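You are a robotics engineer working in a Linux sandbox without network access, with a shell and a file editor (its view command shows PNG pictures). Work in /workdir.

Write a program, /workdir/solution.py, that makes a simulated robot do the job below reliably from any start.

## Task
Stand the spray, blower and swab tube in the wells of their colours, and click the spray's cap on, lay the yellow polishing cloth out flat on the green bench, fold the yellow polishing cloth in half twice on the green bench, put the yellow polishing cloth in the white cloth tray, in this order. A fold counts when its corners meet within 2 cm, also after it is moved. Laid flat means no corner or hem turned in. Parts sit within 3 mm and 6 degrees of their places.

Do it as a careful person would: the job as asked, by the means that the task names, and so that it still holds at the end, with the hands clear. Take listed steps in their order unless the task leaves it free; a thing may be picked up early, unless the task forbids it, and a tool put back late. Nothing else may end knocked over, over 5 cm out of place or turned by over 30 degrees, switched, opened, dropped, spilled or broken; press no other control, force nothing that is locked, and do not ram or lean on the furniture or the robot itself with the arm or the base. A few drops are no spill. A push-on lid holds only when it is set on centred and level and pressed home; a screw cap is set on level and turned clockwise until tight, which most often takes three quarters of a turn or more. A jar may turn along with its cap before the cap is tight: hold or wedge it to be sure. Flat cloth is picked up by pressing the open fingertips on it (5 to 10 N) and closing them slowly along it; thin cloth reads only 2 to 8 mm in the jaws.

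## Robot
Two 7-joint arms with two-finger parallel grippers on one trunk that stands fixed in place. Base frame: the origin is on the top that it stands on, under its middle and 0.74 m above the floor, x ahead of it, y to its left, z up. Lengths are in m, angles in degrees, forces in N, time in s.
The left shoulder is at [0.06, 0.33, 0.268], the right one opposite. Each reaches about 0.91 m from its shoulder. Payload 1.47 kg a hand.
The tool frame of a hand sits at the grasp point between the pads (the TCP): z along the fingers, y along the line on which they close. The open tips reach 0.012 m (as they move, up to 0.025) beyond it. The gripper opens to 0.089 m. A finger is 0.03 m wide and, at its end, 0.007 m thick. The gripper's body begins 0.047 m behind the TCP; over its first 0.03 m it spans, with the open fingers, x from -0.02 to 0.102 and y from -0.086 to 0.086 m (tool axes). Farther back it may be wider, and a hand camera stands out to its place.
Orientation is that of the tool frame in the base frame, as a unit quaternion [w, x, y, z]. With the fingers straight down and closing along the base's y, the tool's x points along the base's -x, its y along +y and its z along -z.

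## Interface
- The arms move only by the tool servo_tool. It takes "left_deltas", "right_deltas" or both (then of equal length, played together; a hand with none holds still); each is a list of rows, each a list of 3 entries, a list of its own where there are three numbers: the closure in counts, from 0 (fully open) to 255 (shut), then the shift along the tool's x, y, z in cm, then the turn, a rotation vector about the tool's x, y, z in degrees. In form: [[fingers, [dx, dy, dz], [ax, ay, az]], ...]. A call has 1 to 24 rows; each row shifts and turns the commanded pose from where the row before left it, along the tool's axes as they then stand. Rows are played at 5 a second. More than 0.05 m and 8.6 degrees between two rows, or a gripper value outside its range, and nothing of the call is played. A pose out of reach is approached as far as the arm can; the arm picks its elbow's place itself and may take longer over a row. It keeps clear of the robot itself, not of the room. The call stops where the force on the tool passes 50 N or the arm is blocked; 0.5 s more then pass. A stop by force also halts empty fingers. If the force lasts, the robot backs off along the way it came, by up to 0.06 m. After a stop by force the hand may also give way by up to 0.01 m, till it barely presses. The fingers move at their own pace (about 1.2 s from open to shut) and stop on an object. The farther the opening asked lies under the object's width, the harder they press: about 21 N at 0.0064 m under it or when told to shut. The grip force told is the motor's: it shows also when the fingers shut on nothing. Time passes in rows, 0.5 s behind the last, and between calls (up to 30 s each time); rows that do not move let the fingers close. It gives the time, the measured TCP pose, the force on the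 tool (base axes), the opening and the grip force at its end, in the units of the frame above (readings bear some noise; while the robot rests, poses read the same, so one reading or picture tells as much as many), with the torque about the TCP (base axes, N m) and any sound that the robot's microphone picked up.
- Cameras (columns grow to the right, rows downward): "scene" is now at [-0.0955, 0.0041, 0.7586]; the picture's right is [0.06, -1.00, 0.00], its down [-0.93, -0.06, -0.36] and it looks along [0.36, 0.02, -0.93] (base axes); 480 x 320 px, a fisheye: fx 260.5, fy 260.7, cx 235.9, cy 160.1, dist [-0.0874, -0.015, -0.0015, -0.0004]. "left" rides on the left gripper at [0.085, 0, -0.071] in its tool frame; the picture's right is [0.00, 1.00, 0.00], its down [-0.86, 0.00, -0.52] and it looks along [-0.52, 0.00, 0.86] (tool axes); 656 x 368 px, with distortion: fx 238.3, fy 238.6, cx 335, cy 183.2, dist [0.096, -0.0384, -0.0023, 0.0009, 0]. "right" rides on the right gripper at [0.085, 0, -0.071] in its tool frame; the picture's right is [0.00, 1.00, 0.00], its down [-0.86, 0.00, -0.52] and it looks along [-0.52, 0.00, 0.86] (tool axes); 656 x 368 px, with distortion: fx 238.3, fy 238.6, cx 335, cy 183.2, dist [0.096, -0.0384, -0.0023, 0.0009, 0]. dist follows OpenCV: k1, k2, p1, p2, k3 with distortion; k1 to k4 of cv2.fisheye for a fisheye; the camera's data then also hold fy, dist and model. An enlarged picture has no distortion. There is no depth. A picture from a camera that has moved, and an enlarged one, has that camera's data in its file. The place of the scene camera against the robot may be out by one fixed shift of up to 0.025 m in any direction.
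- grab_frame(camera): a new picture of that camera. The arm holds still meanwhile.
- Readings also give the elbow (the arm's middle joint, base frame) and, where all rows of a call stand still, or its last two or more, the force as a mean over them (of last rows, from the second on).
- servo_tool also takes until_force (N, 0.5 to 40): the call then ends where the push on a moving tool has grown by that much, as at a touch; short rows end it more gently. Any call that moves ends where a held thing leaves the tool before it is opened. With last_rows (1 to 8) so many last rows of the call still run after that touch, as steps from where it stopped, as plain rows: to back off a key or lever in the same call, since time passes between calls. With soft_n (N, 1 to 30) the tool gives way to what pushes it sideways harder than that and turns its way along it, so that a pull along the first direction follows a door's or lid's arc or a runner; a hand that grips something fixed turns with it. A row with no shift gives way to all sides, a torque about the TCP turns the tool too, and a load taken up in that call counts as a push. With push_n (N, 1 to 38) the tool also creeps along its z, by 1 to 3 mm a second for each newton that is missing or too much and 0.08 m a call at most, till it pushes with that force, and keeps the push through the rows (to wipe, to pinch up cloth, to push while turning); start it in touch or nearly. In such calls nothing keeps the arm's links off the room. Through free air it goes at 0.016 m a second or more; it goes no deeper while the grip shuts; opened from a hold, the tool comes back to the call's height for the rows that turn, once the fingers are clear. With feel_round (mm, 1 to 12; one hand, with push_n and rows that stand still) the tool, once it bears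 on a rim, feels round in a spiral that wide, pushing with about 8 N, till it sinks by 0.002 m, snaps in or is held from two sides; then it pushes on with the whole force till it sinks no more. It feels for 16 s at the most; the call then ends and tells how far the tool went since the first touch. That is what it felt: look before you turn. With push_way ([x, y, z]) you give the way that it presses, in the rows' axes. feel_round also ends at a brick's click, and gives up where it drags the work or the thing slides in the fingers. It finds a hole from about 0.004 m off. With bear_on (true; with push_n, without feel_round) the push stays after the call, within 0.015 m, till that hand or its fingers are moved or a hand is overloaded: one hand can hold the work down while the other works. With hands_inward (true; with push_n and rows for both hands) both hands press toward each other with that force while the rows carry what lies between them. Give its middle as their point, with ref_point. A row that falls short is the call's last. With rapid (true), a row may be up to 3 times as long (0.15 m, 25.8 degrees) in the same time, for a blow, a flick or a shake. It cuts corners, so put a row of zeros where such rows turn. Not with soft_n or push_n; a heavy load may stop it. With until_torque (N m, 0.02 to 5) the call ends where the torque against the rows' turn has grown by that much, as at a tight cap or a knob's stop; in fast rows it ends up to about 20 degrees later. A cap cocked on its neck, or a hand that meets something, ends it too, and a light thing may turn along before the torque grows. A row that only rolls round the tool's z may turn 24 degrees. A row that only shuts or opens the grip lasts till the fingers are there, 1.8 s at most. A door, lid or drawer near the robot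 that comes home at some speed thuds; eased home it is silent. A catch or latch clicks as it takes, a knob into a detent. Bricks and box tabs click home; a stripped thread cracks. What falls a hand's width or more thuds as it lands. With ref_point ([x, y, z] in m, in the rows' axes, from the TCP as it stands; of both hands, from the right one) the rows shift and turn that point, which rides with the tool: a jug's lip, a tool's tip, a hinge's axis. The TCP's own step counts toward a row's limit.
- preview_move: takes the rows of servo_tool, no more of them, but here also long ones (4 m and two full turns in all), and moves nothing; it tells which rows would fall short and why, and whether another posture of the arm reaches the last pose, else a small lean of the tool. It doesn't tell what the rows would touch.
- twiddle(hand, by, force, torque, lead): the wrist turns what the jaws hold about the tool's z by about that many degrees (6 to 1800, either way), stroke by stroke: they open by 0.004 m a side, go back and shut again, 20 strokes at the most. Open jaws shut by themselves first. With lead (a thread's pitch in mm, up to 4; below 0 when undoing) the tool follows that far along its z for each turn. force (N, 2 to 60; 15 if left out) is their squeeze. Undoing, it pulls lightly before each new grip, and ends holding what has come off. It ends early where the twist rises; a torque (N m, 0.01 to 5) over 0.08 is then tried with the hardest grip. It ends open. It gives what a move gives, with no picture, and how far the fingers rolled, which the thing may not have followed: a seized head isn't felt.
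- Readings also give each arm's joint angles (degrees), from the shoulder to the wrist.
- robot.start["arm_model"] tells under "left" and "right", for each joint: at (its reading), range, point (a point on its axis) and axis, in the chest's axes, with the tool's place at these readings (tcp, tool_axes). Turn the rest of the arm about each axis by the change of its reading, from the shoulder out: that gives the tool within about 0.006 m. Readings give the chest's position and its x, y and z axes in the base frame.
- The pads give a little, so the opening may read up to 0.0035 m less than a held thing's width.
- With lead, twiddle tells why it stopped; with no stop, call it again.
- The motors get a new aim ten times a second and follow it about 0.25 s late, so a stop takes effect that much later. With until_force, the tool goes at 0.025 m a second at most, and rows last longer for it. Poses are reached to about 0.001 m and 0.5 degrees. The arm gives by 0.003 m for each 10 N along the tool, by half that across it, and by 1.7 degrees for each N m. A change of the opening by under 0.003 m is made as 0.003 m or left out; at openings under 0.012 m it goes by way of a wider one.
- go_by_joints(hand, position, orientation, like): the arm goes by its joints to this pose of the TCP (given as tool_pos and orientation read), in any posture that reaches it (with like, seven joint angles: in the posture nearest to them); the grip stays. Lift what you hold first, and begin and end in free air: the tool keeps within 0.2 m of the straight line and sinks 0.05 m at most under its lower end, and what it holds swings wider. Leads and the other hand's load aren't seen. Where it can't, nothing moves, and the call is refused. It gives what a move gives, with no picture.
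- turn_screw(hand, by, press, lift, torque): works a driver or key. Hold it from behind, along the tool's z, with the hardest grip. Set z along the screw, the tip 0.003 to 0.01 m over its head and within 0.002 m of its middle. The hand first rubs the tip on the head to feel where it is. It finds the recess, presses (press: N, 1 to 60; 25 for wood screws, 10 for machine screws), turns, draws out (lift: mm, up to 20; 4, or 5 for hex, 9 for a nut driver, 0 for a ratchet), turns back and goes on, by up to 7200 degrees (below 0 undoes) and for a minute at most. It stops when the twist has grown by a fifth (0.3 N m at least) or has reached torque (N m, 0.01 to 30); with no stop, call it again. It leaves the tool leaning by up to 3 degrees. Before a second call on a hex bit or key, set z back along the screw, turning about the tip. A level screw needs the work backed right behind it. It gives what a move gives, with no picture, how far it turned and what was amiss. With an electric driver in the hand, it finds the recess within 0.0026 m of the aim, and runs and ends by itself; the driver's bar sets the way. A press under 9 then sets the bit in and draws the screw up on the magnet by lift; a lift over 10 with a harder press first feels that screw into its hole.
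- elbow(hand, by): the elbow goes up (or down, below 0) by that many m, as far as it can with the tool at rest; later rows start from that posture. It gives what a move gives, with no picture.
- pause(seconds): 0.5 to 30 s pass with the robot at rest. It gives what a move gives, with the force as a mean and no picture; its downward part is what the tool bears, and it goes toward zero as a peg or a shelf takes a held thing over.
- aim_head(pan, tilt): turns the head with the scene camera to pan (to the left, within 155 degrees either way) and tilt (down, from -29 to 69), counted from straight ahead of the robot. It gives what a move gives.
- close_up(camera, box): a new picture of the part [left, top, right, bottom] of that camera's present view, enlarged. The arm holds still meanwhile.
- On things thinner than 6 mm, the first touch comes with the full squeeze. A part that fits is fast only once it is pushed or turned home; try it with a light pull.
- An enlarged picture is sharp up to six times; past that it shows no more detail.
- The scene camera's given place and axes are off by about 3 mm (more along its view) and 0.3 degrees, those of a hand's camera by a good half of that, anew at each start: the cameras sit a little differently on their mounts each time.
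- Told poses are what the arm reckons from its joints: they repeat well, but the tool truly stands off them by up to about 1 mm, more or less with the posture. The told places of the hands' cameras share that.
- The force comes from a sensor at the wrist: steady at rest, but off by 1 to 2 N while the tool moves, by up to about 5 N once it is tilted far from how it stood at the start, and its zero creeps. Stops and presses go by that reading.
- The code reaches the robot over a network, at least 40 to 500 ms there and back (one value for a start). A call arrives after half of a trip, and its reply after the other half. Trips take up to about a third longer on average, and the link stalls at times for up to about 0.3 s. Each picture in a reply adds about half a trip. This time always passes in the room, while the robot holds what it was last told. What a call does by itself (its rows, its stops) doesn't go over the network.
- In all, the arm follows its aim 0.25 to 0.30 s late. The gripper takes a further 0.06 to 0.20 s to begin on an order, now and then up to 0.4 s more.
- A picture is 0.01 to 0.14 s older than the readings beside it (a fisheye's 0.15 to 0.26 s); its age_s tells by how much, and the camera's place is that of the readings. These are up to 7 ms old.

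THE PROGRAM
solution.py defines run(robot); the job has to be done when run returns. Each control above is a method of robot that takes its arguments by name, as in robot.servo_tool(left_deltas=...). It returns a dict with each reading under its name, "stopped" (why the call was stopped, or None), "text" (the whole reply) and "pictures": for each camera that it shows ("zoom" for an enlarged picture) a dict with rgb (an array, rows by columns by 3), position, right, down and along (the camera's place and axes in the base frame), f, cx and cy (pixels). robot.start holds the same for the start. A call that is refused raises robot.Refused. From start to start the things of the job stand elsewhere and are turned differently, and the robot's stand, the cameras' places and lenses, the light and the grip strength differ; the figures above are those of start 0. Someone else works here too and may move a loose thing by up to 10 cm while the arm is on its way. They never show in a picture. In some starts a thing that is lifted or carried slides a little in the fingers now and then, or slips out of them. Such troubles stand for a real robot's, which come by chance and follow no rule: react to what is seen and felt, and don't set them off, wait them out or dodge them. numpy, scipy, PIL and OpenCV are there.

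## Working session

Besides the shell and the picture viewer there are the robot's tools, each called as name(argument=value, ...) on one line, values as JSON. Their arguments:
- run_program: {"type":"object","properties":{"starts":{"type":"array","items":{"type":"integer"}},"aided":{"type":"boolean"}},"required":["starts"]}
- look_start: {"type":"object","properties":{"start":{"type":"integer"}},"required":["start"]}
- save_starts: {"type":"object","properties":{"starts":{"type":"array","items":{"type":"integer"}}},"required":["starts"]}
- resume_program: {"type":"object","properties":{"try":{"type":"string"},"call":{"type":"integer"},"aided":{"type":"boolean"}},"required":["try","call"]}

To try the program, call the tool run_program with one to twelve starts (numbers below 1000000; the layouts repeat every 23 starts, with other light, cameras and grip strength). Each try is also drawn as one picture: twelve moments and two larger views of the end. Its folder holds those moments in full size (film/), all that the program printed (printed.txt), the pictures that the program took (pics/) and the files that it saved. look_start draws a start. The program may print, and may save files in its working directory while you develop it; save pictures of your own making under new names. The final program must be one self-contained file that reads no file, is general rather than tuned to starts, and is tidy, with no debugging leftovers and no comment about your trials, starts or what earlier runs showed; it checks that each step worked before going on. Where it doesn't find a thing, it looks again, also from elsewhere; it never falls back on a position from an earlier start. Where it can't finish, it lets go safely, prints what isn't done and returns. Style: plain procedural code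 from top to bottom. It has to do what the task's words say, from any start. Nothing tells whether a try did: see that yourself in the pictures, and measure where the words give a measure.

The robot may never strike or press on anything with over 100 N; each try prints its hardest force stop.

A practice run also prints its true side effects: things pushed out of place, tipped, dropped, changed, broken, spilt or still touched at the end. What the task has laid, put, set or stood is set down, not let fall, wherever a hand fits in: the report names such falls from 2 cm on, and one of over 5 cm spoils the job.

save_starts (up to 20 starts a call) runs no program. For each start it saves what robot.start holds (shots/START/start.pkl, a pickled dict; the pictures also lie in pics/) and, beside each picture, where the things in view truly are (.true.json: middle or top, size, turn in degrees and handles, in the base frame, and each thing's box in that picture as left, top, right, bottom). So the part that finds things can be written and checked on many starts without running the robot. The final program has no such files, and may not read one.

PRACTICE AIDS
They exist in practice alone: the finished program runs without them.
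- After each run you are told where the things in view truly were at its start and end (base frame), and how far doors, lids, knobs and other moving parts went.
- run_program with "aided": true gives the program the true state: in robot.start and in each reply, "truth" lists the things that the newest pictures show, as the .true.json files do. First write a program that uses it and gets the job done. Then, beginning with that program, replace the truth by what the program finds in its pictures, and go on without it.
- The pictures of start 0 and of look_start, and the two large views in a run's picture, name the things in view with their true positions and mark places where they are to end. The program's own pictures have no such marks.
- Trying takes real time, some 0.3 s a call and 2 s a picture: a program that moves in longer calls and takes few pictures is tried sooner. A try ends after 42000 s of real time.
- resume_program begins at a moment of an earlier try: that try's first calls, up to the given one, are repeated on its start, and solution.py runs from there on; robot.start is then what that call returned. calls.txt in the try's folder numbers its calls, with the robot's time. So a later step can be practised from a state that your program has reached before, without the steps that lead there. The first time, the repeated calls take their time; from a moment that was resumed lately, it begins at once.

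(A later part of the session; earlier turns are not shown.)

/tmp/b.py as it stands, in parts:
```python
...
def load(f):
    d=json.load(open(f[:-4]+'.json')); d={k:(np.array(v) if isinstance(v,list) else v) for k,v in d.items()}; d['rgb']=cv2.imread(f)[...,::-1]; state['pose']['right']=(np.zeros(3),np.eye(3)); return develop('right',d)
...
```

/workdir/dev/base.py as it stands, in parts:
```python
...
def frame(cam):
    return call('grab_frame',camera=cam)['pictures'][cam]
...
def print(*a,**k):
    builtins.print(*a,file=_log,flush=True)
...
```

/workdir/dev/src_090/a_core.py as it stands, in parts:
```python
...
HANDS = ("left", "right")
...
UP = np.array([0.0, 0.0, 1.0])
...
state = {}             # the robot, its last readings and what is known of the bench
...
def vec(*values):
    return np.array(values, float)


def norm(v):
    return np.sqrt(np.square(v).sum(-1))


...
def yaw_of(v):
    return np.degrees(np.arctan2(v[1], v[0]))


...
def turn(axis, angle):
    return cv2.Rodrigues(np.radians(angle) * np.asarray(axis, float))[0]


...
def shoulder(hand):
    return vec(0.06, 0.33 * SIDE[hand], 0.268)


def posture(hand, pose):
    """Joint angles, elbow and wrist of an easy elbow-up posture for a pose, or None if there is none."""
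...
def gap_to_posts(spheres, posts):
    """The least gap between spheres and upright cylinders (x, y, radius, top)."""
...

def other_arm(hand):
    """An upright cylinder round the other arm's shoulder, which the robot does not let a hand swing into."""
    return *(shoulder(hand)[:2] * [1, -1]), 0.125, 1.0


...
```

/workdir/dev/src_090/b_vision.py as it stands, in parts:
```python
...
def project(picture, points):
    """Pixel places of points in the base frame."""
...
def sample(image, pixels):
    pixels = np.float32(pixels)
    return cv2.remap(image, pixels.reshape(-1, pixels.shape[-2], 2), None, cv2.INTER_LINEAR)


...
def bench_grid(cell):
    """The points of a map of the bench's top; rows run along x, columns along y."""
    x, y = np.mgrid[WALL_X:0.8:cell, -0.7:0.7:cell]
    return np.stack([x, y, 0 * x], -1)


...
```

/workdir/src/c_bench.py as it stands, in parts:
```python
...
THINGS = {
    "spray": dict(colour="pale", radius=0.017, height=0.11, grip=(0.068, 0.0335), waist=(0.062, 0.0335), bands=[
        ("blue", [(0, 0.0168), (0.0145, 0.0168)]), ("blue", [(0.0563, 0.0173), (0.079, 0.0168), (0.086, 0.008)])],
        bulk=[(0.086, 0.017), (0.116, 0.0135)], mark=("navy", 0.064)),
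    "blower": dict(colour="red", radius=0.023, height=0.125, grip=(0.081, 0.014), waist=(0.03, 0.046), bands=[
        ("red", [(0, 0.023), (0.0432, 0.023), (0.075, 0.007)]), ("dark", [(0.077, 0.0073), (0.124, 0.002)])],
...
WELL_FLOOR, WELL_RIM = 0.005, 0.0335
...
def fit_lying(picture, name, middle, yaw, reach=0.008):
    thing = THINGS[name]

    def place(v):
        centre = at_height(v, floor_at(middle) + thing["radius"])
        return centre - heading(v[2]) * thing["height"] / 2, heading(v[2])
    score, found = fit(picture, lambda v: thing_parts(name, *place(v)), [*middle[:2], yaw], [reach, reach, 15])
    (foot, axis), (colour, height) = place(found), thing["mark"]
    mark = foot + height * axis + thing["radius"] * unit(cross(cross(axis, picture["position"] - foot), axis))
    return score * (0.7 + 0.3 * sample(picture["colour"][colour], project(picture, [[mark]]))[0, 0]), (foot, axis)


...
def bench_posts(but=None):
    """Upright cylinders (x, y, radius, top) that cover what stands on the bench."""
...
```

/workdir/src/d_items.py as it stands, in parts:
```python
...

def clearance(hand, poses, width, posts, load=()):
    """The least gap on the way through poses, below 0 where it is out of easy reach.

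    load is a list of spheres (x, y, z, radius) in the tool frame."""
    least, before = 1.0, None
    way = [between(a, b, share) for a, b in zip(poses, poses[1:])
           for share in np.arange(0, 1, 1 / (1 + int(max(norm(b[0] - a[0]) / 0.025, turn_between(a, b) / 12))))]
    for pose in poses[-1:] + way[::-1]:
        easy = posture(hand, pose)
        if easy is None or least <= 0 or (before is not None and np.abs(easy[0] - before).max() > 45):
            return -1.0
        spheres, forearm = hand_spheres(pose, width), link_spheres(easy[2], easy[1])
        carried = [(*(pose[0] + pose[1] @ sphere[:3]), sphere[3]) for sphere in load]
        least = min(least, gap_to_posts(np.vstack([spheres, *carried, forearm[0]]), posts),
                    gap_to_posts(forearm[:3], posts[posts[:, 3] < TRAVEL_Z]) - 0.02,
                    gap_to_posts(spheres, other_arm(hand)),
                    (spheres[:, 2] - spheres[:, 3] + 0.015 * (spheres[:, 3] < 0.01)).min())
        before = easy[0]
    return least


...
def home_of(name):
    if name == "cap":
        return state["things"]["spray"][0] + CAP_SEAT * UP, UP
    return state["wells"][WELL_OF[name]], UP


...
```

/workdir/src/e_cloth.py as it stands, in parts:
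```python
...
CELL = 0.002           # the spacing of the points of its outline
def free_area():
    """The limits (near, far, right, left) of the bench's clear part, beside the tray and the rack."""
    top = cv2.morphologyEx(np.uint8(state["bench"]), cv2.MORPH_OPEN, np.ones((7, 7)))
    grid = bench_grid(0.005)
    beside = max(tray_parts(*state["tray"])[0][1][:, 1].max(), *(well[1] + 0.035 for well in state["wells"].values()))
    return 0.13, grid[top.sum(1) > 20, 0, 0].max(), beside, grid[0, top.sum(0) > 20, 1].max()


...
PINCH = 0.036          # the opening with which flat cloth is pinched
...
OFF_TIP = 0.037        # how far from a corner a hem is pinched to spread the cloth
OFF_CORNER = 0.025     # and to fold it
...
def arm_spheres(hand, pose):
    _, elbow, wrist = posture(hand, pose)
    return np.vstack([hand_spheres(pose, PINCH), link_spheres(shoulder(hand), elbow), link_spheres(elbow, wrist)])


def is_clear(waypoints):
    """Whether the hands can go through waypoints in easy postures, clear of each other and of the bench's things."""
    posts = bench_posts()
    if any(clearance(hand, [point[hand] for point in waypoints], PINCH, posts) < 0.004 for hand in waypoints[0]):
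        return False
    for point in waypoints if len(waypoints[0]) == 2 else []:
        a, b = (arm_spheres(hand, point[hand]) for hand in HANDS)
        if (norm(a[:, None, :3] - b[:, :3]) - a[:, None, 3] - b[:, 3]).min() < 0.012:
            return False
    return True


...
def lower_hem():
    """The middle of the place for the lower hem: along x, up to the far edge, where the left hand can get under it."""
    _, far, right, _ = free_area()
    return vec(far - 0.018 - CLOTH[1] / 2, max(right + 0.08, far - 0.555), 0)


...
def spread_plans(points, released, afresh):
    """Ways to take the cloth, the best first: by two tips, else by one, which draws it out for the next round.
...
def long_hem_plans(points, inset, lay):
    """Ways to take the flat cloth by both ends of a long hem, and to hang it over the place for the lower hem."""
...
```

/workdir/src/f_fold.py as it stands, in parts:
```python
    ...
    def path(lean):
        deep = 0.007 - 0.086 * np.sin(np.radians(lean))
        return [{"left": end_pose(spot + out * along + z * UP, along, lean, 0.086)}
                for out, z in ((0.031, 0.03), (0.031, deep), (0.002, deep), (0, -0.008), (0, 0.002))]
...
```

View /workdir/runs/091_start101/film.png

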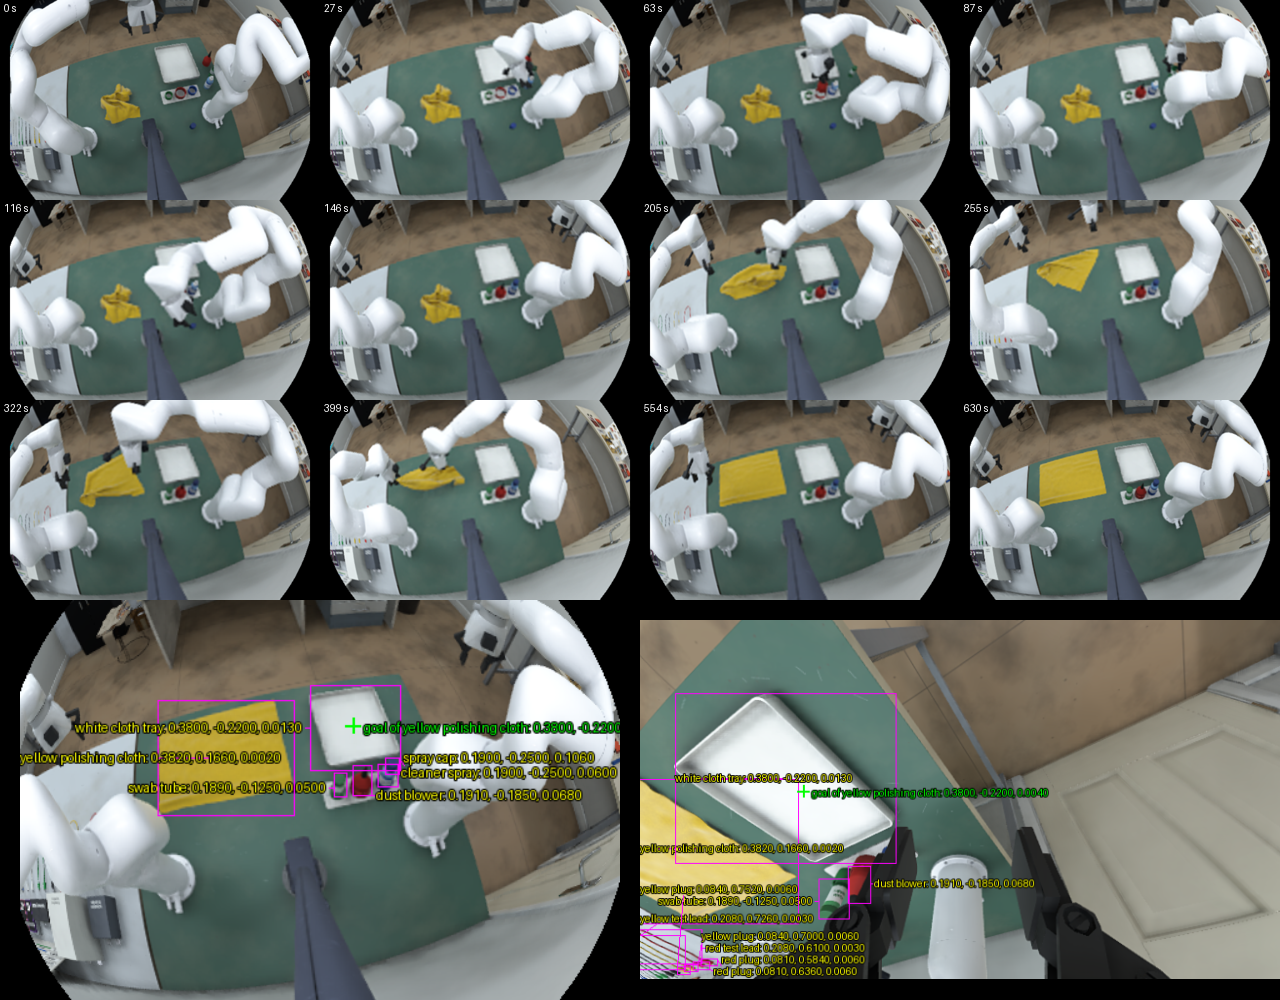

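```bash
cd /workdir && cat dev/off.py; cat dev/plantest.py; ls dev; python3 - <<'P'
import json,glob,collections
c=collections.defaultdict(list)
for s in range(23):
    for f in glob.glob(f'shots/{s}/pics/*scene*.true.json')+glob.glob(f'shots/{s}/*scene*.true.json'):
        j=json.load(open(f))
        L=j if isinstance(j,list) else j.get('things',j)
        for t in L:
            if t['name']=='green bench': c[str(t.get('top') or t.get('centre') or t)].append(s)
for k,v in c.items(): print(k[:200],v)
P
```

```text
# offline helpers: load the sources and saved pictures
import sys,glob,pickle,time,os; sys.path.insert(0,'/workdir/dev')
import vis
from vis import plane,hcat,vcat
for _f in sorted(glob.glob('/workdir/src/[a-y]_*.py')): exec(compile(open(_f).read(),_f,'exec'))
np.set_printoptions(precision=4,suppress=True,linewidth=200)
state.update(pose={},bench_colour={},mount={},opening={h:OPEN for h in HANDS})
def dev_pic(h,shot):
    state['pose'][h]=shot['pose']; return develop(h,shot)
def overlay(p,parts,col=(0,255,255),im=None):
    im=np.ascontiguousarray(p['rgb'][...,::-1]) if im is None else im
    for c,pts in parts: cv2.polylines(im,[np.int32(cv2.convexHull(np.float32(project(p,pts)))*16)],True,col,1,cv2.LINE_AA,4)
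    return im
def fresh(o):
    state.update(mount={},bench_colour={},things={},racked=[]); state.pop('wells',None)
    for h,k0,k in (('right','r1','rf'),('left','cloth','lf')):
        dev_pic(h,o[k0]); p=dev_pic(h,o[k]); pose=pose_of(h)
        s,v=fit(p,lambda v: fingertips(shifted(pose,-pose[1]@v)),np.zeros(3),[0.002]*3); state['mount'][h]['shift']+=v
NAMES={'spray':'cleaner spray','blower':'dust blower','swab tube':'swab tube','cap':'spray cap'}
def crop(im,p,pts,size=330):
    uv=project(p,pts); c=(uv.min(0)+uv.max(0))/2; h=np.ptp(uv,axis=0).max()/2+8
    M=np.array([[size/2/h,0,size/2-c[0]*size/2/h],[0,size/2/h,size/2-c[1]*size/2/h]])
    out=cv2.warpAffine(im,M,(size,size),flags=cv2.INTER_CUBIC); return out,M
def pic(p,parts):
    out,M=crop(np.ascontiguousarray(p['rgb'][...,::-1]),p,np.vstack([x[1] for x in parts]))
    for c,pts in parts:
        uv=project(p,pts)@M[:,:2].T+M[:,2]; cv2.polylines(out,[np.int32(cv2.convexHull(np.float32(uv))*16)],True,(0,255,255),1,cv2.LINE_AA,4)
    return out
exec(open('/workdir/dev/off.py').read())
import json
def setup(s):
    T={t['name']+('T' if 'top' in t else ''):t for f in glob.glob(f'shots/{s}/pics/*.true.json') for t in json.load(open(f))['things']}
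    c=vec(*T['green benchT']['top']); tray=c+[0.22,-0.22,0]
    state['tray']=vec(tray[0],tray[1],0); state['wells']={k:tray+[-0.189,d,WELL_FLOOR] for k,d in (('green',.095),('red',.034),('blue',-.029))}
    state['things']={n:(at_height(T[N]['centre'],0),UP) for n,N in NAMES.items() if N in T}
    g=bench_grid(0.005); state['bench']=(abs(g[...,0]-c[0])<0.39)&(abs(g[...,1]-c[1])<0.43)&(norm(g-vec(*T['yellow polishing cloth']['centre']))>0.15)
    return c
def solve(n):
    out=[]
    for k in range(7):
        p=choose_transfer(n)
        if p is None:
            pl=state['things'][n]; d=plan_drag(n) if abs(pl[1][2])<.5 else None
            if d is None: return out+['FAIL']
            state['things'][n]=(pl[0]+d[2],pl[1]); out.append(('drag',d[0][0],d[2][:2].round(2).tolist())); continue
        out.append((p['hand'][0],round(p['yaw']),p['tilt'],round(p['goal_yaw']))+(() if p['home'] else (p['goal'][0][:2].round(2).tolist(),'up' if p['goal'][1][2]>.5 else 'lie')))
        state['things'][n]=p['goal']
        if p['home']: return out
    return out+['LOOP']
if sys.argv[1]=='std':
  for s in range(23):
    setup(s); t=time.time(); print(s,[solve(n) for n in THINGS if n in state['things'] and (n!='cap' or 'spray' in state['things'])],round(time.time()-t))
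    b=yaw_of(state["wells"]["red"] - shoulder("right")); over = at_height(state["wells"]["red"], TRAVEL_Z), downward(b, -15)
    assert posture('right',approach("right", shifted(over, 0.1 * heading(b) - 0.1 * UP))[0])
elif sys.argv[1]=='lie':
  rng=np.random.default_rng(int(sys.argv[2]))
  for k in range(24):
    s=rng.integers(23); c=setup(s); n=list(THINGS)[k%4]
    if len(state['things'])<4: continue
    for m in list(THINGS)[:k%4]: state['things'][m]=home_of(m)
    th=THINGS[n]
    while 1:
        mid=state['things'][n][0]*1+[*rng.normal(0,.06,2),0]; u=heading(rng.uniform(0,360)); mid[2]=floor_at(mid)+th['radius']
        sp=np.array([[*(mid+u*a*th['height']),th['radius']] for a in (-.4,-.2,0,.2,.4)])
        if gap_to_posts(sp,bench_posts(but=n))>0 and mid[1]>c[1]-.41 and mid[0]<c[0]+.37: break
    state['things'][n]=(mid-u*th['height']/2,u)
    if n=='cap' and k%8==7: state['things'][n]=(at_height(mid,.03),-UP)
    t=time.time(); print(s,n,mid[:2].round(2),round(yaw_of(u)),'gap',round(gap_to_posts(sp,bench_posts(but=n)),3),solve(n),round(time.time()-t),flush=True)

if sys.argv[1]=='dbg':
 for st,n in ((0,'spray'),(4,'swab tube'),(13,'blower')):
  setup(st)
  for m in list(THINGS)[:list(THINGS).index(n)]: state['things'][m]=home_of(m)
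  pl=state['things'][n]; posts=bench_posts(n); w=grip_of(n,pl)[1]; print(st,n,{k:v[0][:2].tolist() for k,v in state['things'].items()},home_of(n)[0])
  for tilt in (0,-10,-20,-30,-40,-48):
    held=in_tool(grip_pose(n,pl,0,tilt),pl)
    a=[(y,round(1000*c)) for y in range(-180,180,15) if (c:=clearance('right',approach('right',grip_pose(n,pl,y,tilt)),w+.026,posts))>0]
    b=[(y,round(1000*c)) for y in range(-180,180,15) if (c:=clearance('right',approach('right',set_pose(held,home_of(n),y)),w+.014,posts))>0]
    print(tilt,a,'|',b)
base.py
build.sh
cl.sh
clothlog.py
devlib.py
ds.py
e1.py
e10.py
e11.py
e12.py
e13.py
e14.py
e15.py
e16.py
e17.py
e18.py
e19.py
e2.py
e20.py
e21.py
e22.py
e23.py
e24.py
e25.py
e26.py
e27.py
e28.py
e29.py
e3.py
e30.py
e31.py
e32.py
e33.py
e34.py
e35.py
e36.py
e37.py
e38.py
e39.py
e4.py
e40.py
e41.py
e42.py
e43.py
e44.py
e5.py
e6.py
e7.py
e8.py
e9.py
heaptest.py
hooks.py
it.sh
kin.py
last.sh
mk.sh
mkset.py
model.py
mont.py
off.py
ov.py
plantest.py
queue.txt
redo.py
see.sh
src_051
src_060
src_065
src_069
src_080
src_082
src_085
src_090
src_old
sum.sh
t_kin.py
tiles.py
v1.py
views.py
vis.py
[0.21, 0.05, 0.0] [0, 1, 5, 8, 12, 19]
[0.21, 0.0, 0.0] [2, 3, 4, 6, 10, 11, 13, 14, 15, 16, 17, 20, 21, 22]
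[0.16, -0.05, 0.0] [7]
[0.16, 0.0, 0.0] [9]
[0.21, -0.05, 0.0] [18]
```

```bash
cd /workdir && cat > dev/clothplan.py <<'P'
exec(open('/workdir/dev/off.py').read())
def setup(cx,cy):
    c=vec(cx,cy,0); tray=c+[0.22,-0.22,0]
    state['tray']=vec(tray[0],tray[1],0); state['wells']={k:tray+[-0.189,d,WELL_FLOOR] for k,d in (('green',.095),('red',.034),('blue',-.029))}
    state['things']={}
    for n in THINGS: state['things'][n]=home_of(n)
    g=bench_grid(0.005); state['bench']=(abs(g[...,0]-c[0])<0.3975)&(abs(g[...,1]-c[1])<0.43)
def rect(mid,yaw):
    k=np.array([[-1,-1,0],[1,-1,0],[1,1,0],[-1,1,0]])*[.146,.1855,0]@turn(UP,yaw).T+[*mid,0]
    return np.vstack([np.linspace(a,b,int(norm(b-a)/CELL),endpoint=False) for a,b in zip(k,np.roll(k,-1,0))])
def why(waypoints):
    posts=bench_posts()
    for h in waypoints[0]:
        for i in range(len(waypoints)):
            p=waypoints[i][h]
            if posture(h,p) is None: return f'{h} wp{i}/{len(waypoints)} no posture {p[0].round(3)} yaw {yaw_of(p[1][:,0]):.0f}'
            c=clearance(h,[w[h] for w in waypoints[max(i-1,0):i+1]],PINCH,posts)
            if c<0.004: return f'{h} wp{i}/{len(waypoints)} clearance {c:.3f} {p[0].round(3)} yaw {yaw_of(p[1][:,0]):.0f} J {posture(h,p)[0].round()}'
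    for i,point in enumerate(waypoints):
        a,b=(arm_spheres(h,point[h]) for h in HANDS)
        g=(norm(a[:, None, :3] - b[:, :3]) - a[:, None, 3] - b[:, 3]).min()
        if g<0.012: return f'arms wp{i}/{len(waypoints)} {g:.3f}'
    return 'ok'
if __name__=='__main__' and sys.argv[1]=='one':
    setup(.16,0); print(free_area(),lower_hem())
    _c=is_clear
    def is_clear(w):
        print('  ',why(w)); return _c(w)
    for p in long_hem_plans(rect((.382,.166),0),OFF_CORNER,turning_back): print(p and p['grips'])
P
python3 dev/clothplan.py one; python3 - <<'P'
import pickle,glob
exec(open('/workdir/dev/off.py').read())
for f in sorted(glob.glob('/workdir/runs/08[0-9]_start*/out.pkl')):
    try:
        o=pickle.load(open(f,'rb'))['state']; state.update(o); print(f[14:28],np.round(free_area(),3),state['tray'])
    except Exception as e: pass
P
```

```text
(0.13, np.float64(0.5549999999999999), np.float64(-0.09), np.float64(0.42500000000000004)) [ 0.352 -0.     0.   ]
   left wp0/12 no posture [0.262 0.327 0.027] yaw -90
   left wp0/12 no posture [0.262 0.327 0.027] yaw -90
   left wp0/12 no posture [0.262 0.327 0.027] yaw 90
   left wp0/12 no posture [0.262 0.327 0.027] yaw 90
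None
   right wp7/12 clearance 0.003 [0.211 0.199 0.286] yaw -51 J [ 74.  14.   0.  90.   0.  76. 126.]
   right wp7/12 clearance 0.003 [0.211 0.199 0.286] yaw -51 J [ 74.  14.   0.  90.   0.  76. 126.]
   right wp6/12 clearance -1.000 [0.231 0.249 0.279] yaw 116 J [ 74.  26.   0.  73.   0.  80. -42.]
   right wp6/12 clearance -1.000 [0.231 0.249 0.279] yaw 116 J [ 74.  26.   0.  73.   0.  80. -42.]
None
   right wp0/12 no posture [0.502 0.327 0.027] yaw 90
   right wp0/12 no posture [0.502 0.327 0.027] yaw -90
   right wp0/12 no posture [0.502 0.327 0.027] yaw 90
   right wp0/12 no posture [0.502 0.327 0.027] yaw -90
None
   ok
   ok
   right wp6/9 clearance -1.000 [0.191 0.21  0.114] yaw 0 J [ 76.  23.   0. 106.   0.  51.  76.]
   ok
   ok
   right wp6/9 clearance -1.000 [0.191 0.21  0.114] yaw 0 J [ 76.  23.   0. 106.   0.  51.  76.]
   right wp7/12 no posture [ 0.327 -0.052  0.286] yaw -129
   right wp7/12 no posture [ 0.327 -0.052  0.286] yaw -129
None
080_start10/ou [ 0.13  0.61 -0.09  0.44] [  0.4292  -0.2203 179.8433]
080_start11/ou [ 0.13   0.61  -0.089  0.44 ] [ 0.4287 -0.219  -0.1682]
080_start12/ou [ 0.13   0.61  -0.04   0.495] [  0.4293  -0.1698 179.7684]
080_start13/ou [ 0.13   0.61  -0.089  0.44 ] [ 0.4291 -0.2191 -0.039 ]
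080_start14/ou [ 0.13  0.61 -0.09  0.44] [ 0.4284 -0.2199 -0.098 ]
080_start15/ou [ 0.13   0.61  -0.089  0.44 ] [ 0.4295 -0.2191  0.1642]
080_start6/out [ 0.13   0.61  -0.089  0.44 ] [ 0.429  -0.2193  0.1037]
080_start9/out [ 0.13   0.56  -0.089  0.44 ] [  0.3795  -0.2178 179.9212]
081_start10/ou [ 0.13  0.61 -0.09  0.44] [  0.4292  -0.2203 179.8433]
082_start16/ou [ 0.13  0.61 -0.09  0.44] [ 0.4293 -0.2204  0.053 ]
082_start17/ou [ 0.13  0.61 -0.09  0.44] [ 0.4282 -0.2199 -0.1116]
082_start19/ou [ 0.13   0.61  -0.039  0.495] [ 0.4307 -0.1684 -0.04  ]
082_start20/ou [ 0.13   0.61  -0.089  0.44 ] [  0.431   -0.2189 180.1421]
082_start21/ou [ 0.13   0.605 -0.092  0.445] [  0.4287  -0.2208 179.6661]
082_start22/ou [ 0.13   0.61  -0.09   0.445] [  0.43   -0.219 179.913]
082_start25/ou [ 0.13   0.61  -0.088  0.445] [ 0.4308 -0.2187 -0.076 ]
082_start27/ou [ 0.13  0.61 -0.09  0.44] [  0.428   -0.219  179.9428]
082_start30/ou [ 0.13   0.56  -0.14   0.395] [ 0.3778 -0.2688  0.0926]
082_start32/ou [ 0.13  0.56 -0.09  0.44] [  0.3799  -0.2198 179.7817]
082_start33/ou [ 0.13  0.61 -0.09  0.44] [  0.4291  -0.2192 179.962 ]
088_start25/ou [ 0.13   0.61  -0.089  0.445] [ 0.4295 -0.2186 -0.1347]
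088_start41/ou [ 0.13   0.61  -0.139  0.39 ] [  0.4313  -0.2687 179.9387]
088_start46/ou [ 0.13   0.61  -0.04   0.495] [  0.4287  -0.1688 179.8723]
088_start50/ou [ 0.13  0.61 -0.09  0.44] [  0.4305  -0.2203 179.871 ]
088_start53/ou [ 0.13   0.56  -0.141  0.39 ] [ 0.3804 -0.2697 -0.0371]
088_start63/ou [ 0.13  0.61 -0.09  0.44] [  0.4289  -0.2182 179.9192]
088_start67/ou [ 0.13   0.61  -0.089  0.44 ] [  0.4285  -0.2192 179.9895]
```

```bash
cd /workdir && cat runs/091_start102/pics/011_zoom.json; echo; cat > dev/tops.py <<'P'
# usage: tops.py rundir out [from to]  : top views of the cloth from the zoom pictures of a clean run
exec(open('/workdir/dev/off.py').read())
import json,re
d=sys.argv[1]; lo,hi=(int(sys.argv[3]),int(sys.argv[4])) if len(sys.argv)>3 else (0,99999)
V=[]
for f in sorted(glob.glob(d+'/pics/*_zoom.json'),key=lambda f:int(os.path.basename(f).split('_')[0])):
    n=int(os.path.basename(f).split('_')[0]); j=json.load(open(f))
    if not lo<=n<=hi: continue
    p=dict(position=vec(*j['position']),axes=np.array([j['right'],j['down'],j['along']]),f=j.get('f',j.get('fx')),cx=j['cx'],cy=j['cy'],dist=np.zeros(5)); p['fy']=j.get('fy',p['f'])
    if abs(p['axes'][0][1]+1)>.01 or p['position'][2]<.33 or p['f']>940: continue
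    im=cv2.imread(f[:-5]+'.png'); x,y=np.mgrid[.65:.11:-.003,.47:-.16:-.003]
    t=np.ascontiguousarray(sample(np.float32(im),project(p,np.stack([x,y,0*x+.003],-1))).astype(np.uint8))
    cv2.putText(t,str(n),(2,12),0,.45,(255,255,255),1); V.append(t)
C=7; V+=[0*V[0]]*(-len(V)%C)
cv2.imwrite(sys.argv[2],np.vstack([np.hstack(V[i:i+C]) for i in range(0,len(V),C)])); print(len(V))
P
python3 dev/tops.py runs/091_start102 out/t102.png; python3 dev/tops.py runs/091_start106 out/t106.png
```

```text
70
42cat: runs/091_start102/pics/011_zoom.json: No such file or directory
```

View /workdir/out/t102.png

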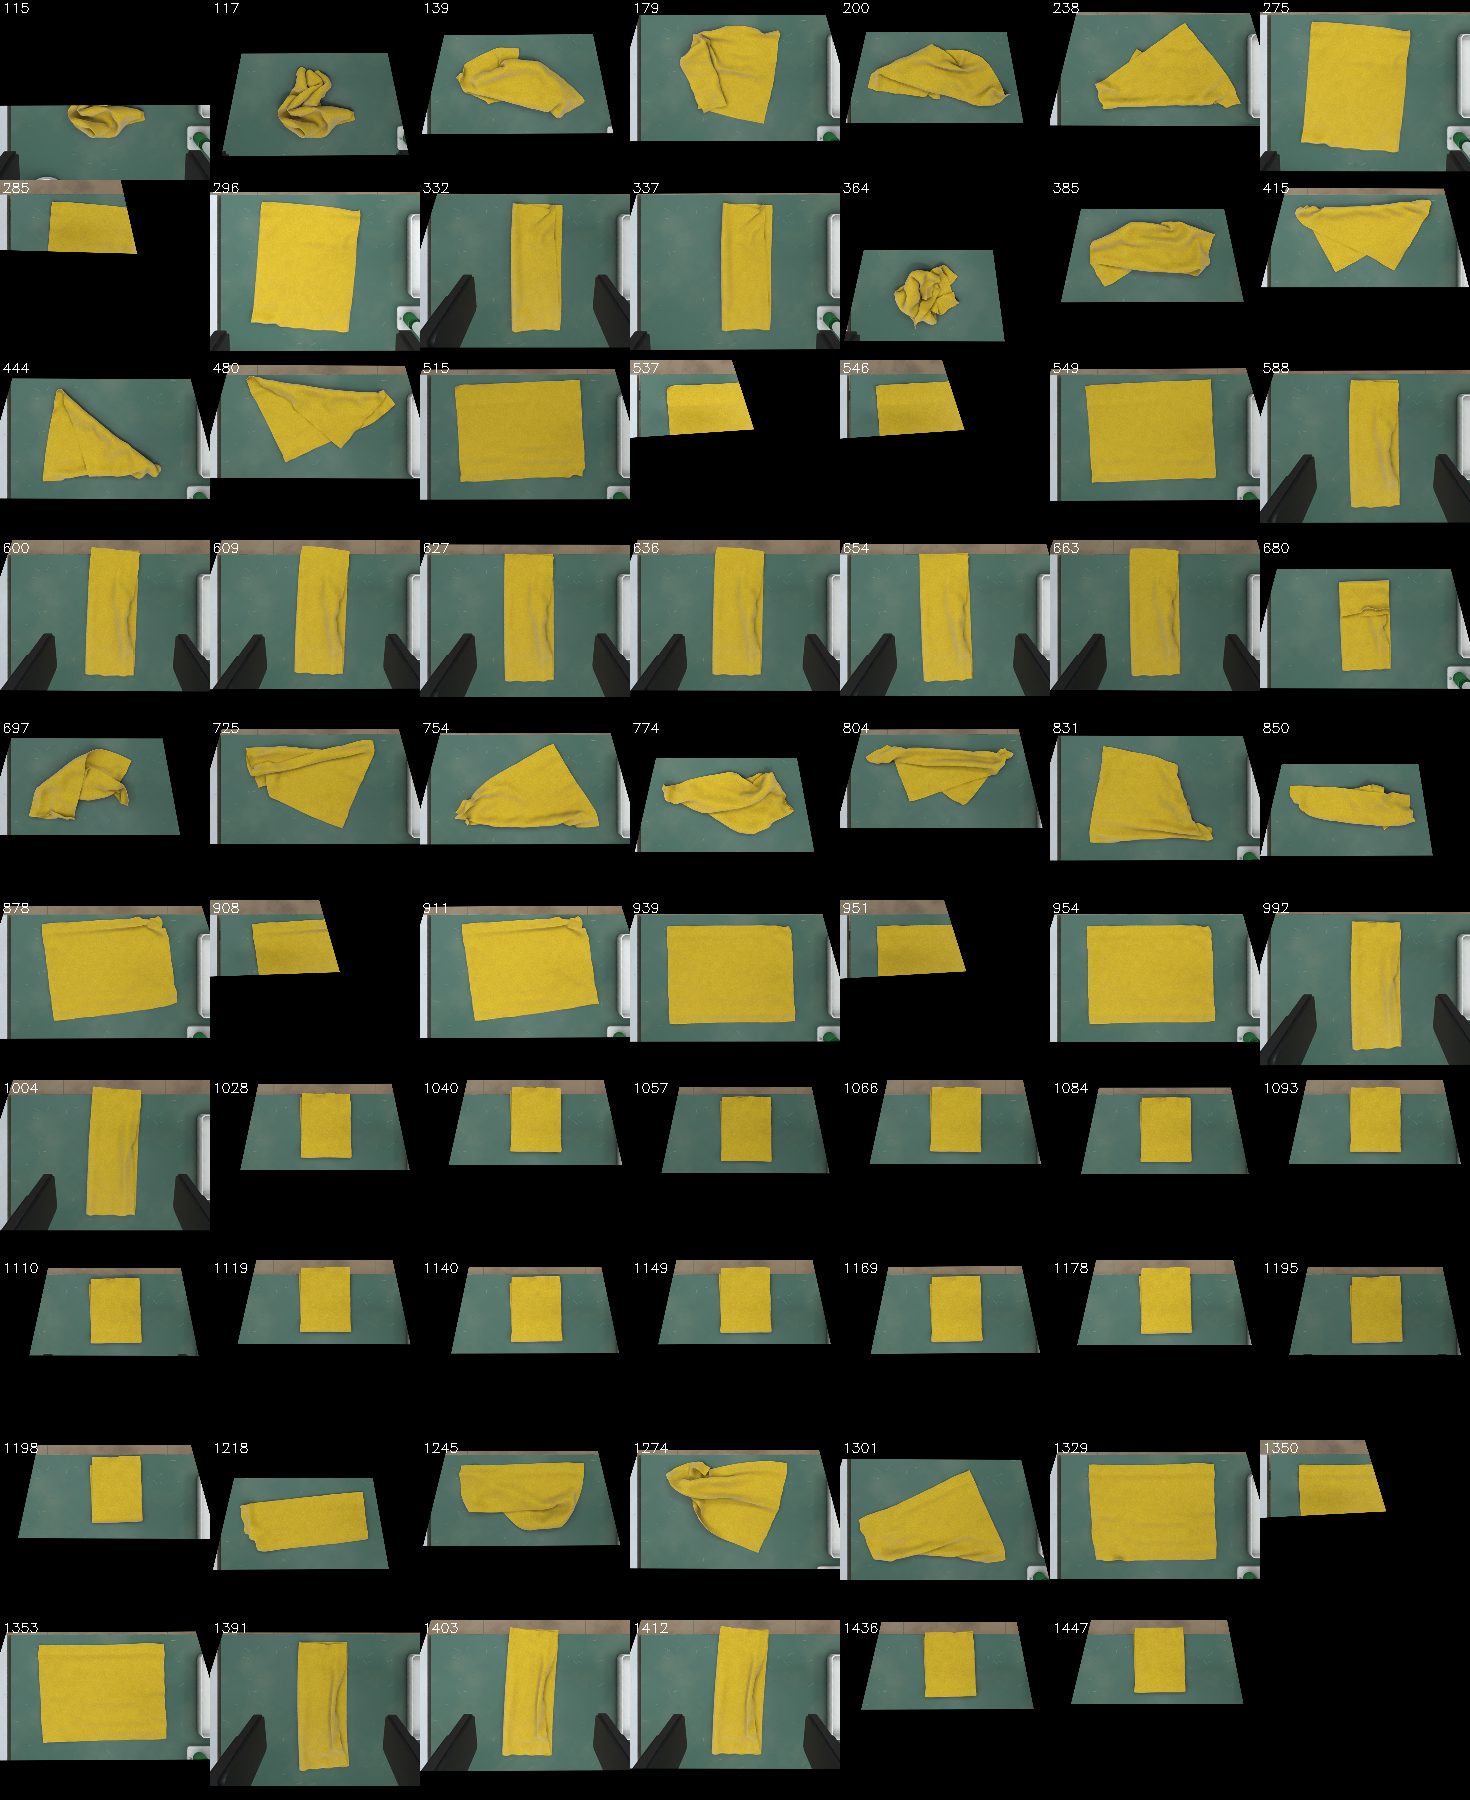

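View /workdir/out/t106.png

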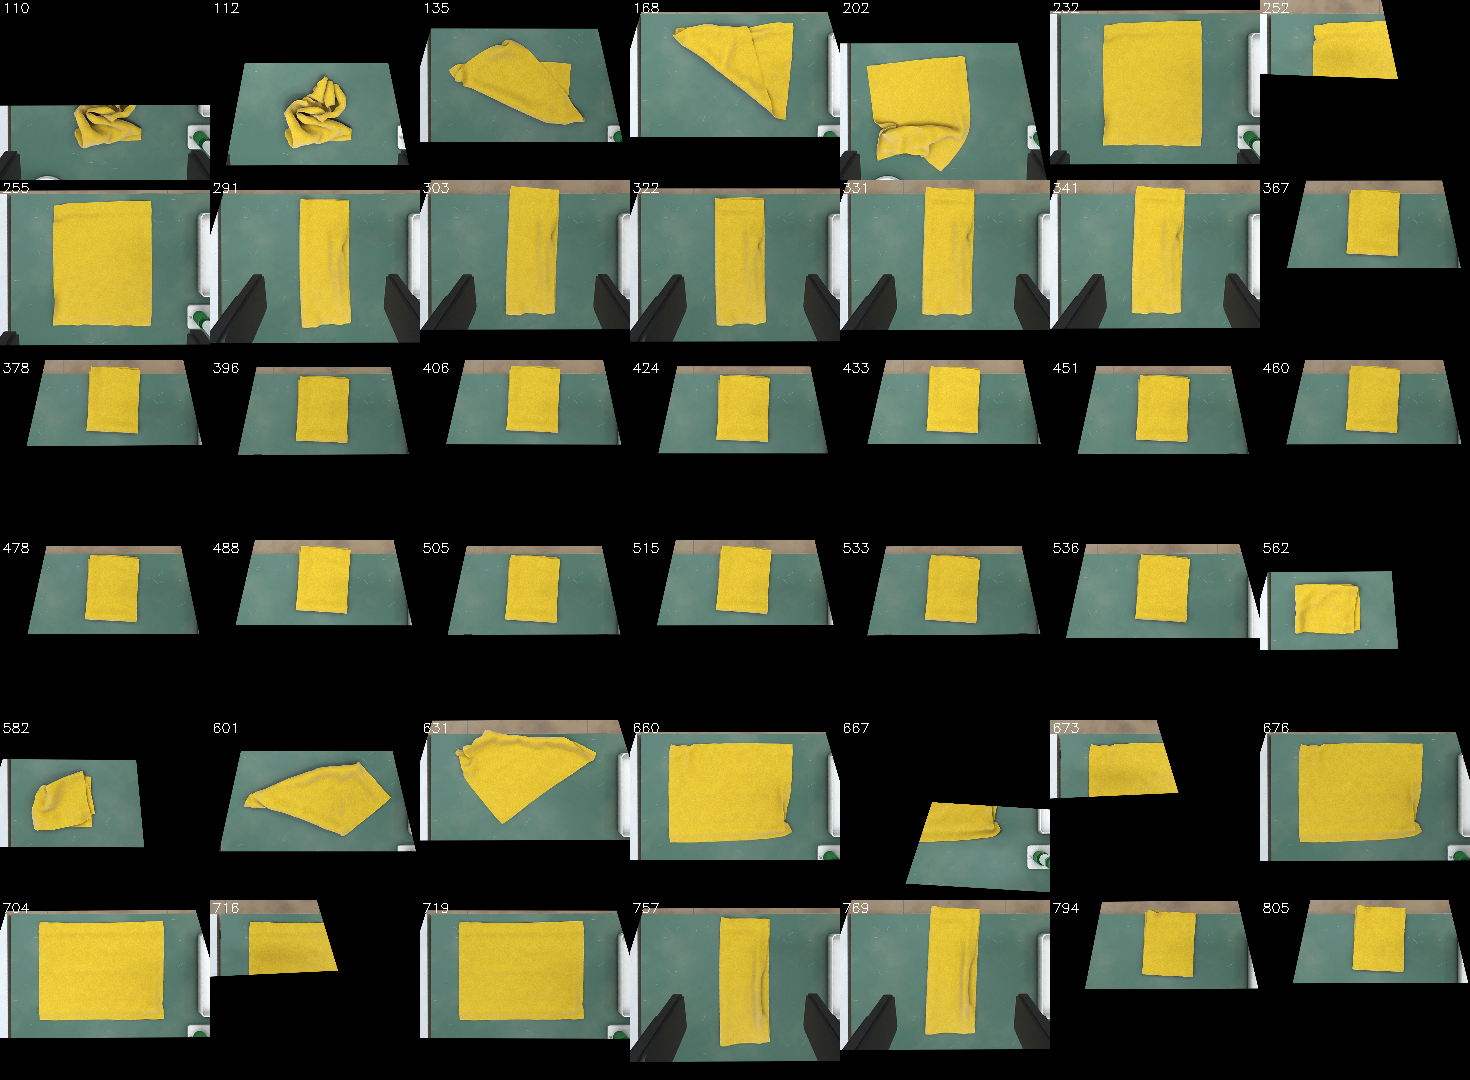

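```bash
cd /workdir && sed -n 335,385p runs/091_start106/calls.txt | awk '{printf "%s:%s:%s ", $1,$2,$4}'; echo; ls runs/091_start106/pics | grep png | awk -F_ '$1>=360 && $1<=410' | tr '\n' ' '; echo; grep -n close_up runs/091_start102/calls.txt | awk '{print $1}' | cut -d: -f1 | awk '$1>540 && $1<1010' | tr '\n' ' '; echo;  ls runs/091_start102/pics | grep zoom.png | sort -n | awk -F_ '$1>=580 && $1<=1070' | tr '\n' ' '; cat dev/e40.py; cat dev/e38.py
```

```text
335:622.2:servo_tool 336:625.9:servo_tool 337:628.4:servo_tool 338:630.2:servo_tool 339:631.1:servo_tool 340:633.7:go_by_joints 341:635.4:servo_tool 342:637.1:servo_tool 343:640.3:servo_tool 344:641.4:servo_tool 345:643.3:servo_tool 346:646.0:go_by_joints 347:646.1:grab_frame 348:646.4:close_up 349:649.3:go_by_joints 350:651.8:servo_tool 351:653.4:servo_tool 352:656.7:servo_tool 353:658.8:servo_tool 354:660.8:servo_tool 355:663.6:go_by_joints 356:663.8:grab_frame 357:664.0:close_up 358:666.9:go_by_joints 359:669.4:servo_tool 360:672.1:servo_tool 361:675.6:servo_tool 362:679.2:servo_tool 363:682.9:servo_tool 364:684.6:servo_tool 365:685.4:servo_tool 366:688.1:go_by_joints 367:689.8:servo_tool 368:691.5:servo_tool 369:694.7:servo_tool 370:696.0:servo_tool 371:697.9:servo_tool 372:700.6:go_by_joints 373:700.7:grab_frame 374:701.0:close_up 375:703.9:go_by_joints 376:705.6:servo_tool 377:707.2:servo_tool 378:710.5:servo_tool 379:711.8:servo_tool 380:713.7:servo_tool 381:716.5:go_by_joints 382:716.6:grab_frame 383:716.9:close_up 384:719.8:go_by_joints 385:721.6:servo_tool 
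361_right.png 366_left.png 367_zoom.png 368_zoom.png 369_left.png 377_left.png 378_zoom.png 395_left.png 396_zoom.png 405_left.png 406_zoom.png 
542 551 568 577 594 603 619 636 663 691 710 739 766 784 811 814 817 826 835 838 841 844 871 874 877 880 883 886 923 924 925 935 959 960 970 987 996 
588_zoom.png 589_zoom.png 590_zoom.png 600_zoom.png 609_zoom.png 627_zoom.png 636_zoom.png 654_zoom.png 663_zoom.png 680_zoom.png 697_zoom.png 725_zoom.png 754_zoom.png 774_zoom.png 804_zoom.png 831_zoom.png 850_zoom.png 878_zoom.png 881_zoom.png 884_zoom.png 893_zoom.png 902_zoom.png 905_zoom.png 908_zoom.png 911_zoom.png 939_zoom.png 942_zoom.png 945_zoom.png 948_zoom.png 951_zoom.png 954_zoom.png 992_zoom.png 993_zoom.png 994_zoom.png 1004_zoom.png 1028_zoom.png 1029_zoom.png 1040_zoom.png 1057_zoom.png 1066_zoom.png def run(robot):
    boot(robot)
    h='right'; log('pose',pose_of(h)[0],'w',reading(h,'width'))
    p=photograph(h); snap('a',p); log({k:(v['centre'],v['tilt']) for k,v in TRUTH.items() if 'tilt' in v})
    log({k:v for k,v in TRUTH.items() if 'swab' in k or 'well' in k})
    t=pose_of(h)[0]; snap('b',close_up(h,[t+[0,0,.03],t-[0,0,.1]],20))
def try_clamp(corners,off,x0,x1,x2,rise,slow,tag):
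    global OFF_SIDE
    OFF_SIDE=off
    end, along, overhang = far_end(corners); lean=25
    deep = 0.007 - 0.086 * np.sin(np.radians(lean))
    path=[end_pose(end + out * along + z * UP, along, lean, 0.086) for out, z in ((0.02, 0.03), (0.02, deep), (x0, deep), (x1, -0.008), (x2, 0.002))]
    hover_over({"left": path[0]}); state["opening"]["left"] = 0.086
    move({"left": path[0]}); move({"left": path[1]}, step=0.012)
    move(*({"left": p} for p in path[2:]), step=0.005)
    widths=np.r_[np.linspace(.086,.036,5),np.linspace(.032,.012,slow),[0]*4]
    play({"left": [end_pose(end + x2 * along + (0.005 - width / 27+rise*ramp(-width,-.034,-.012)) * UP, along, lean, width) for width in widths]},widths)
    w=reading('left','width'); k=K()
    tip=tips_of('left')
    move(*end_route(at_height(tip,0), along, ((-0.01,.035,20),(-0.045, 0.07, 15),)),step=.02)
    p=photograph('left'); g=np.stack([*np.meshgrid(state['edge']+np.arange(-.01,.025,.002),np.arange(corners[1][1]-.01,corners[2][1]+.01,.004)),],-1); g=np.dstack([g,0*g[...,0]])
    left=(sample(p['colour']['yellow'],project(p,g))>.45).mean(); snap(tag,p); k2=K()
    log(tag,'off',off,'o',mm(overhang),'w',w,reading('left','width'),'left',round(left,3),mm(k[:2]),mm(k2[:2]))
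    move(*end_route(at_height(tip,0), along, ((-0.01,.035,20),(0,.006,25))),step=.015)
    let_go(['left'],along)
def run(robot):
    v=variant()
    reboot(robot,'069_start10'); PHASE[0]='fold2'
    corners=look_at_folded(2); state["edge"]=bench_edge(photograph("left"), corners[1][1])
    for i,off in enumerate((.065,.11,.025,.085,.045,.12)):
        for _ in range(2):
            short=.018-far_end(corners)[2]
            if abs(short)>.004: slide(corners,short+.001,.012); corners=look_at_folded(2)
        try_clamp(corners,off,*v,f'c{i}')
        corners=look_at_folded(2)
```

```bash
cd /workdir && sed -n 328,334p runs/091_start106/calls.txt; python3 - <<'P'
def sub(f,a,b):
    s=open(f).read(); assert s.count(a)==1,(f,a,s.count(a)); open(f,'w').write(s.replace(a,b))
sub('src/a_core.py','''def other_arm(hand):
    """An upright cylinder round the other arm's shoulder, which the robot does not let a hand swing into."""
    return *(shoulder(hand)[:2] * [1, -1]), 0.125, 1.0
''','''def parked_arm(hand):
    """An upright cylinder round the other arm where it is parked; the robot does not let a hand swing into it."""
    return *(shoulder(hand)[:2] * [1, -1]), 0.125, 1.0
''')
sub('src/d_items.py','''def clearance(hand, poses, width, posts, load=()):
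    """The least gap on the way through poses, below 0 where it is out of easy reach.

    load is a list of spheres (x, y, z, radius) in the tool frame."""''','''def clearance(hand, poses, width, posts, load=(), alone=True):
    """The least gap on the way through poses, below 0 where it is out of easy reach.

    load is a list of spheres (x, y, z, radius) in the tool frame; with alone, the other arm is parked."""''')
sub('src/d_items.py','gap_to_posts(spheres, other_arm(hand)),','gap_to_posts(spheres, parked_arm(hand) if alone else []),')
sub('src/e_cloth.py','''    posts = bench_posts()
    if any(clearance(hand, [point[hand] for point in waypoints], PINCH, posts) < 0.004 for hand in waypoints[0]):
        return False
    for point in waypoints if len(waypoints[0]) == 2 else []:''','''    posts, alone = bench_posts(), len(waypoints[0]) == 1
    for hand in waypoints[0]:
        if clearance(hand, [point[hand] for point in waypoints], PINCH, posts, alone=alone) < 0.004:
            return False
    for point in [] if alone else waypoints:''')
P
cat >> dev/clothplan.py <<'P'
if sys.argv[1]=='all':
    rng=np.random.default_rng(0)
    for b in ((.21,.05),(.21,0),(.16,-.05),(.16,0),(.21,-.05),(.16,.05)):
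        setup(*b); g=bench_grid(0.005); state['bench']=(abs(g[...,0]-b[0])<0.4025)&(abs(g[...,1]-b[1])<0.4425)
        _,far,right,left=free_area(); out=[]
        for yaw,L in ((0,.29),(90,.37)):
            r=''
            for k in range(10):
                P=rect((far-.03-L/2+rng.normal(0,.008),(right+left)/2-.01+rng.normal(0,.012)),yaw+rng.normal(0,3))
                r+=''.join('.X'[not any(p)] for p in (long_hem_plans(P,OFF_CORNER,turning_back),long_hem_plans(P,OFF_TIP,turning_over),spread_plans(P,[],False)))+' '
            out.append(r)
        print(b,out,flush=True)
P
timeout 550 python3 dev/clothplan.py all
```

```text
328 609.2 s servo_tool
329 612.0 s go_by_joints
330 612.1 s grab_frame
331 612.3 s close_up
332 615.3 s go_by_joints
333 616.9 s servo_tool
334 619.0 s servo_tool
(0.21, 0.05) ['... ... ... ... ... ... ... ... ... ... ', '... ... ... ... ... ... ... ... ... ... ']
(0.21, 0) ['... ... ... ... ... ... ... ... ... ... ', '... ... ... ... ... ... ... ... ... ... ']
(0.16, -0.05) ['... ... ... ... ... ... ... ... ... ... ', '... ... ... ... ... ... ... ... ... ... ']
(0.16, 0) ['... ... ... ... ... ... ... ... ... ... ', '... ... ... ... ... ... ... ... ... ... ']
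(0.21, -0.05) ['... ... ... ... ... ... ... ... ... ... ', '... ... ... ... ... ... ... ... ... ... ']
(0.16, 0.05) ['... ... ... ... ... ... ... ... ... ... ', '... ... ... ... ... ... ... ... ... ... ']
```

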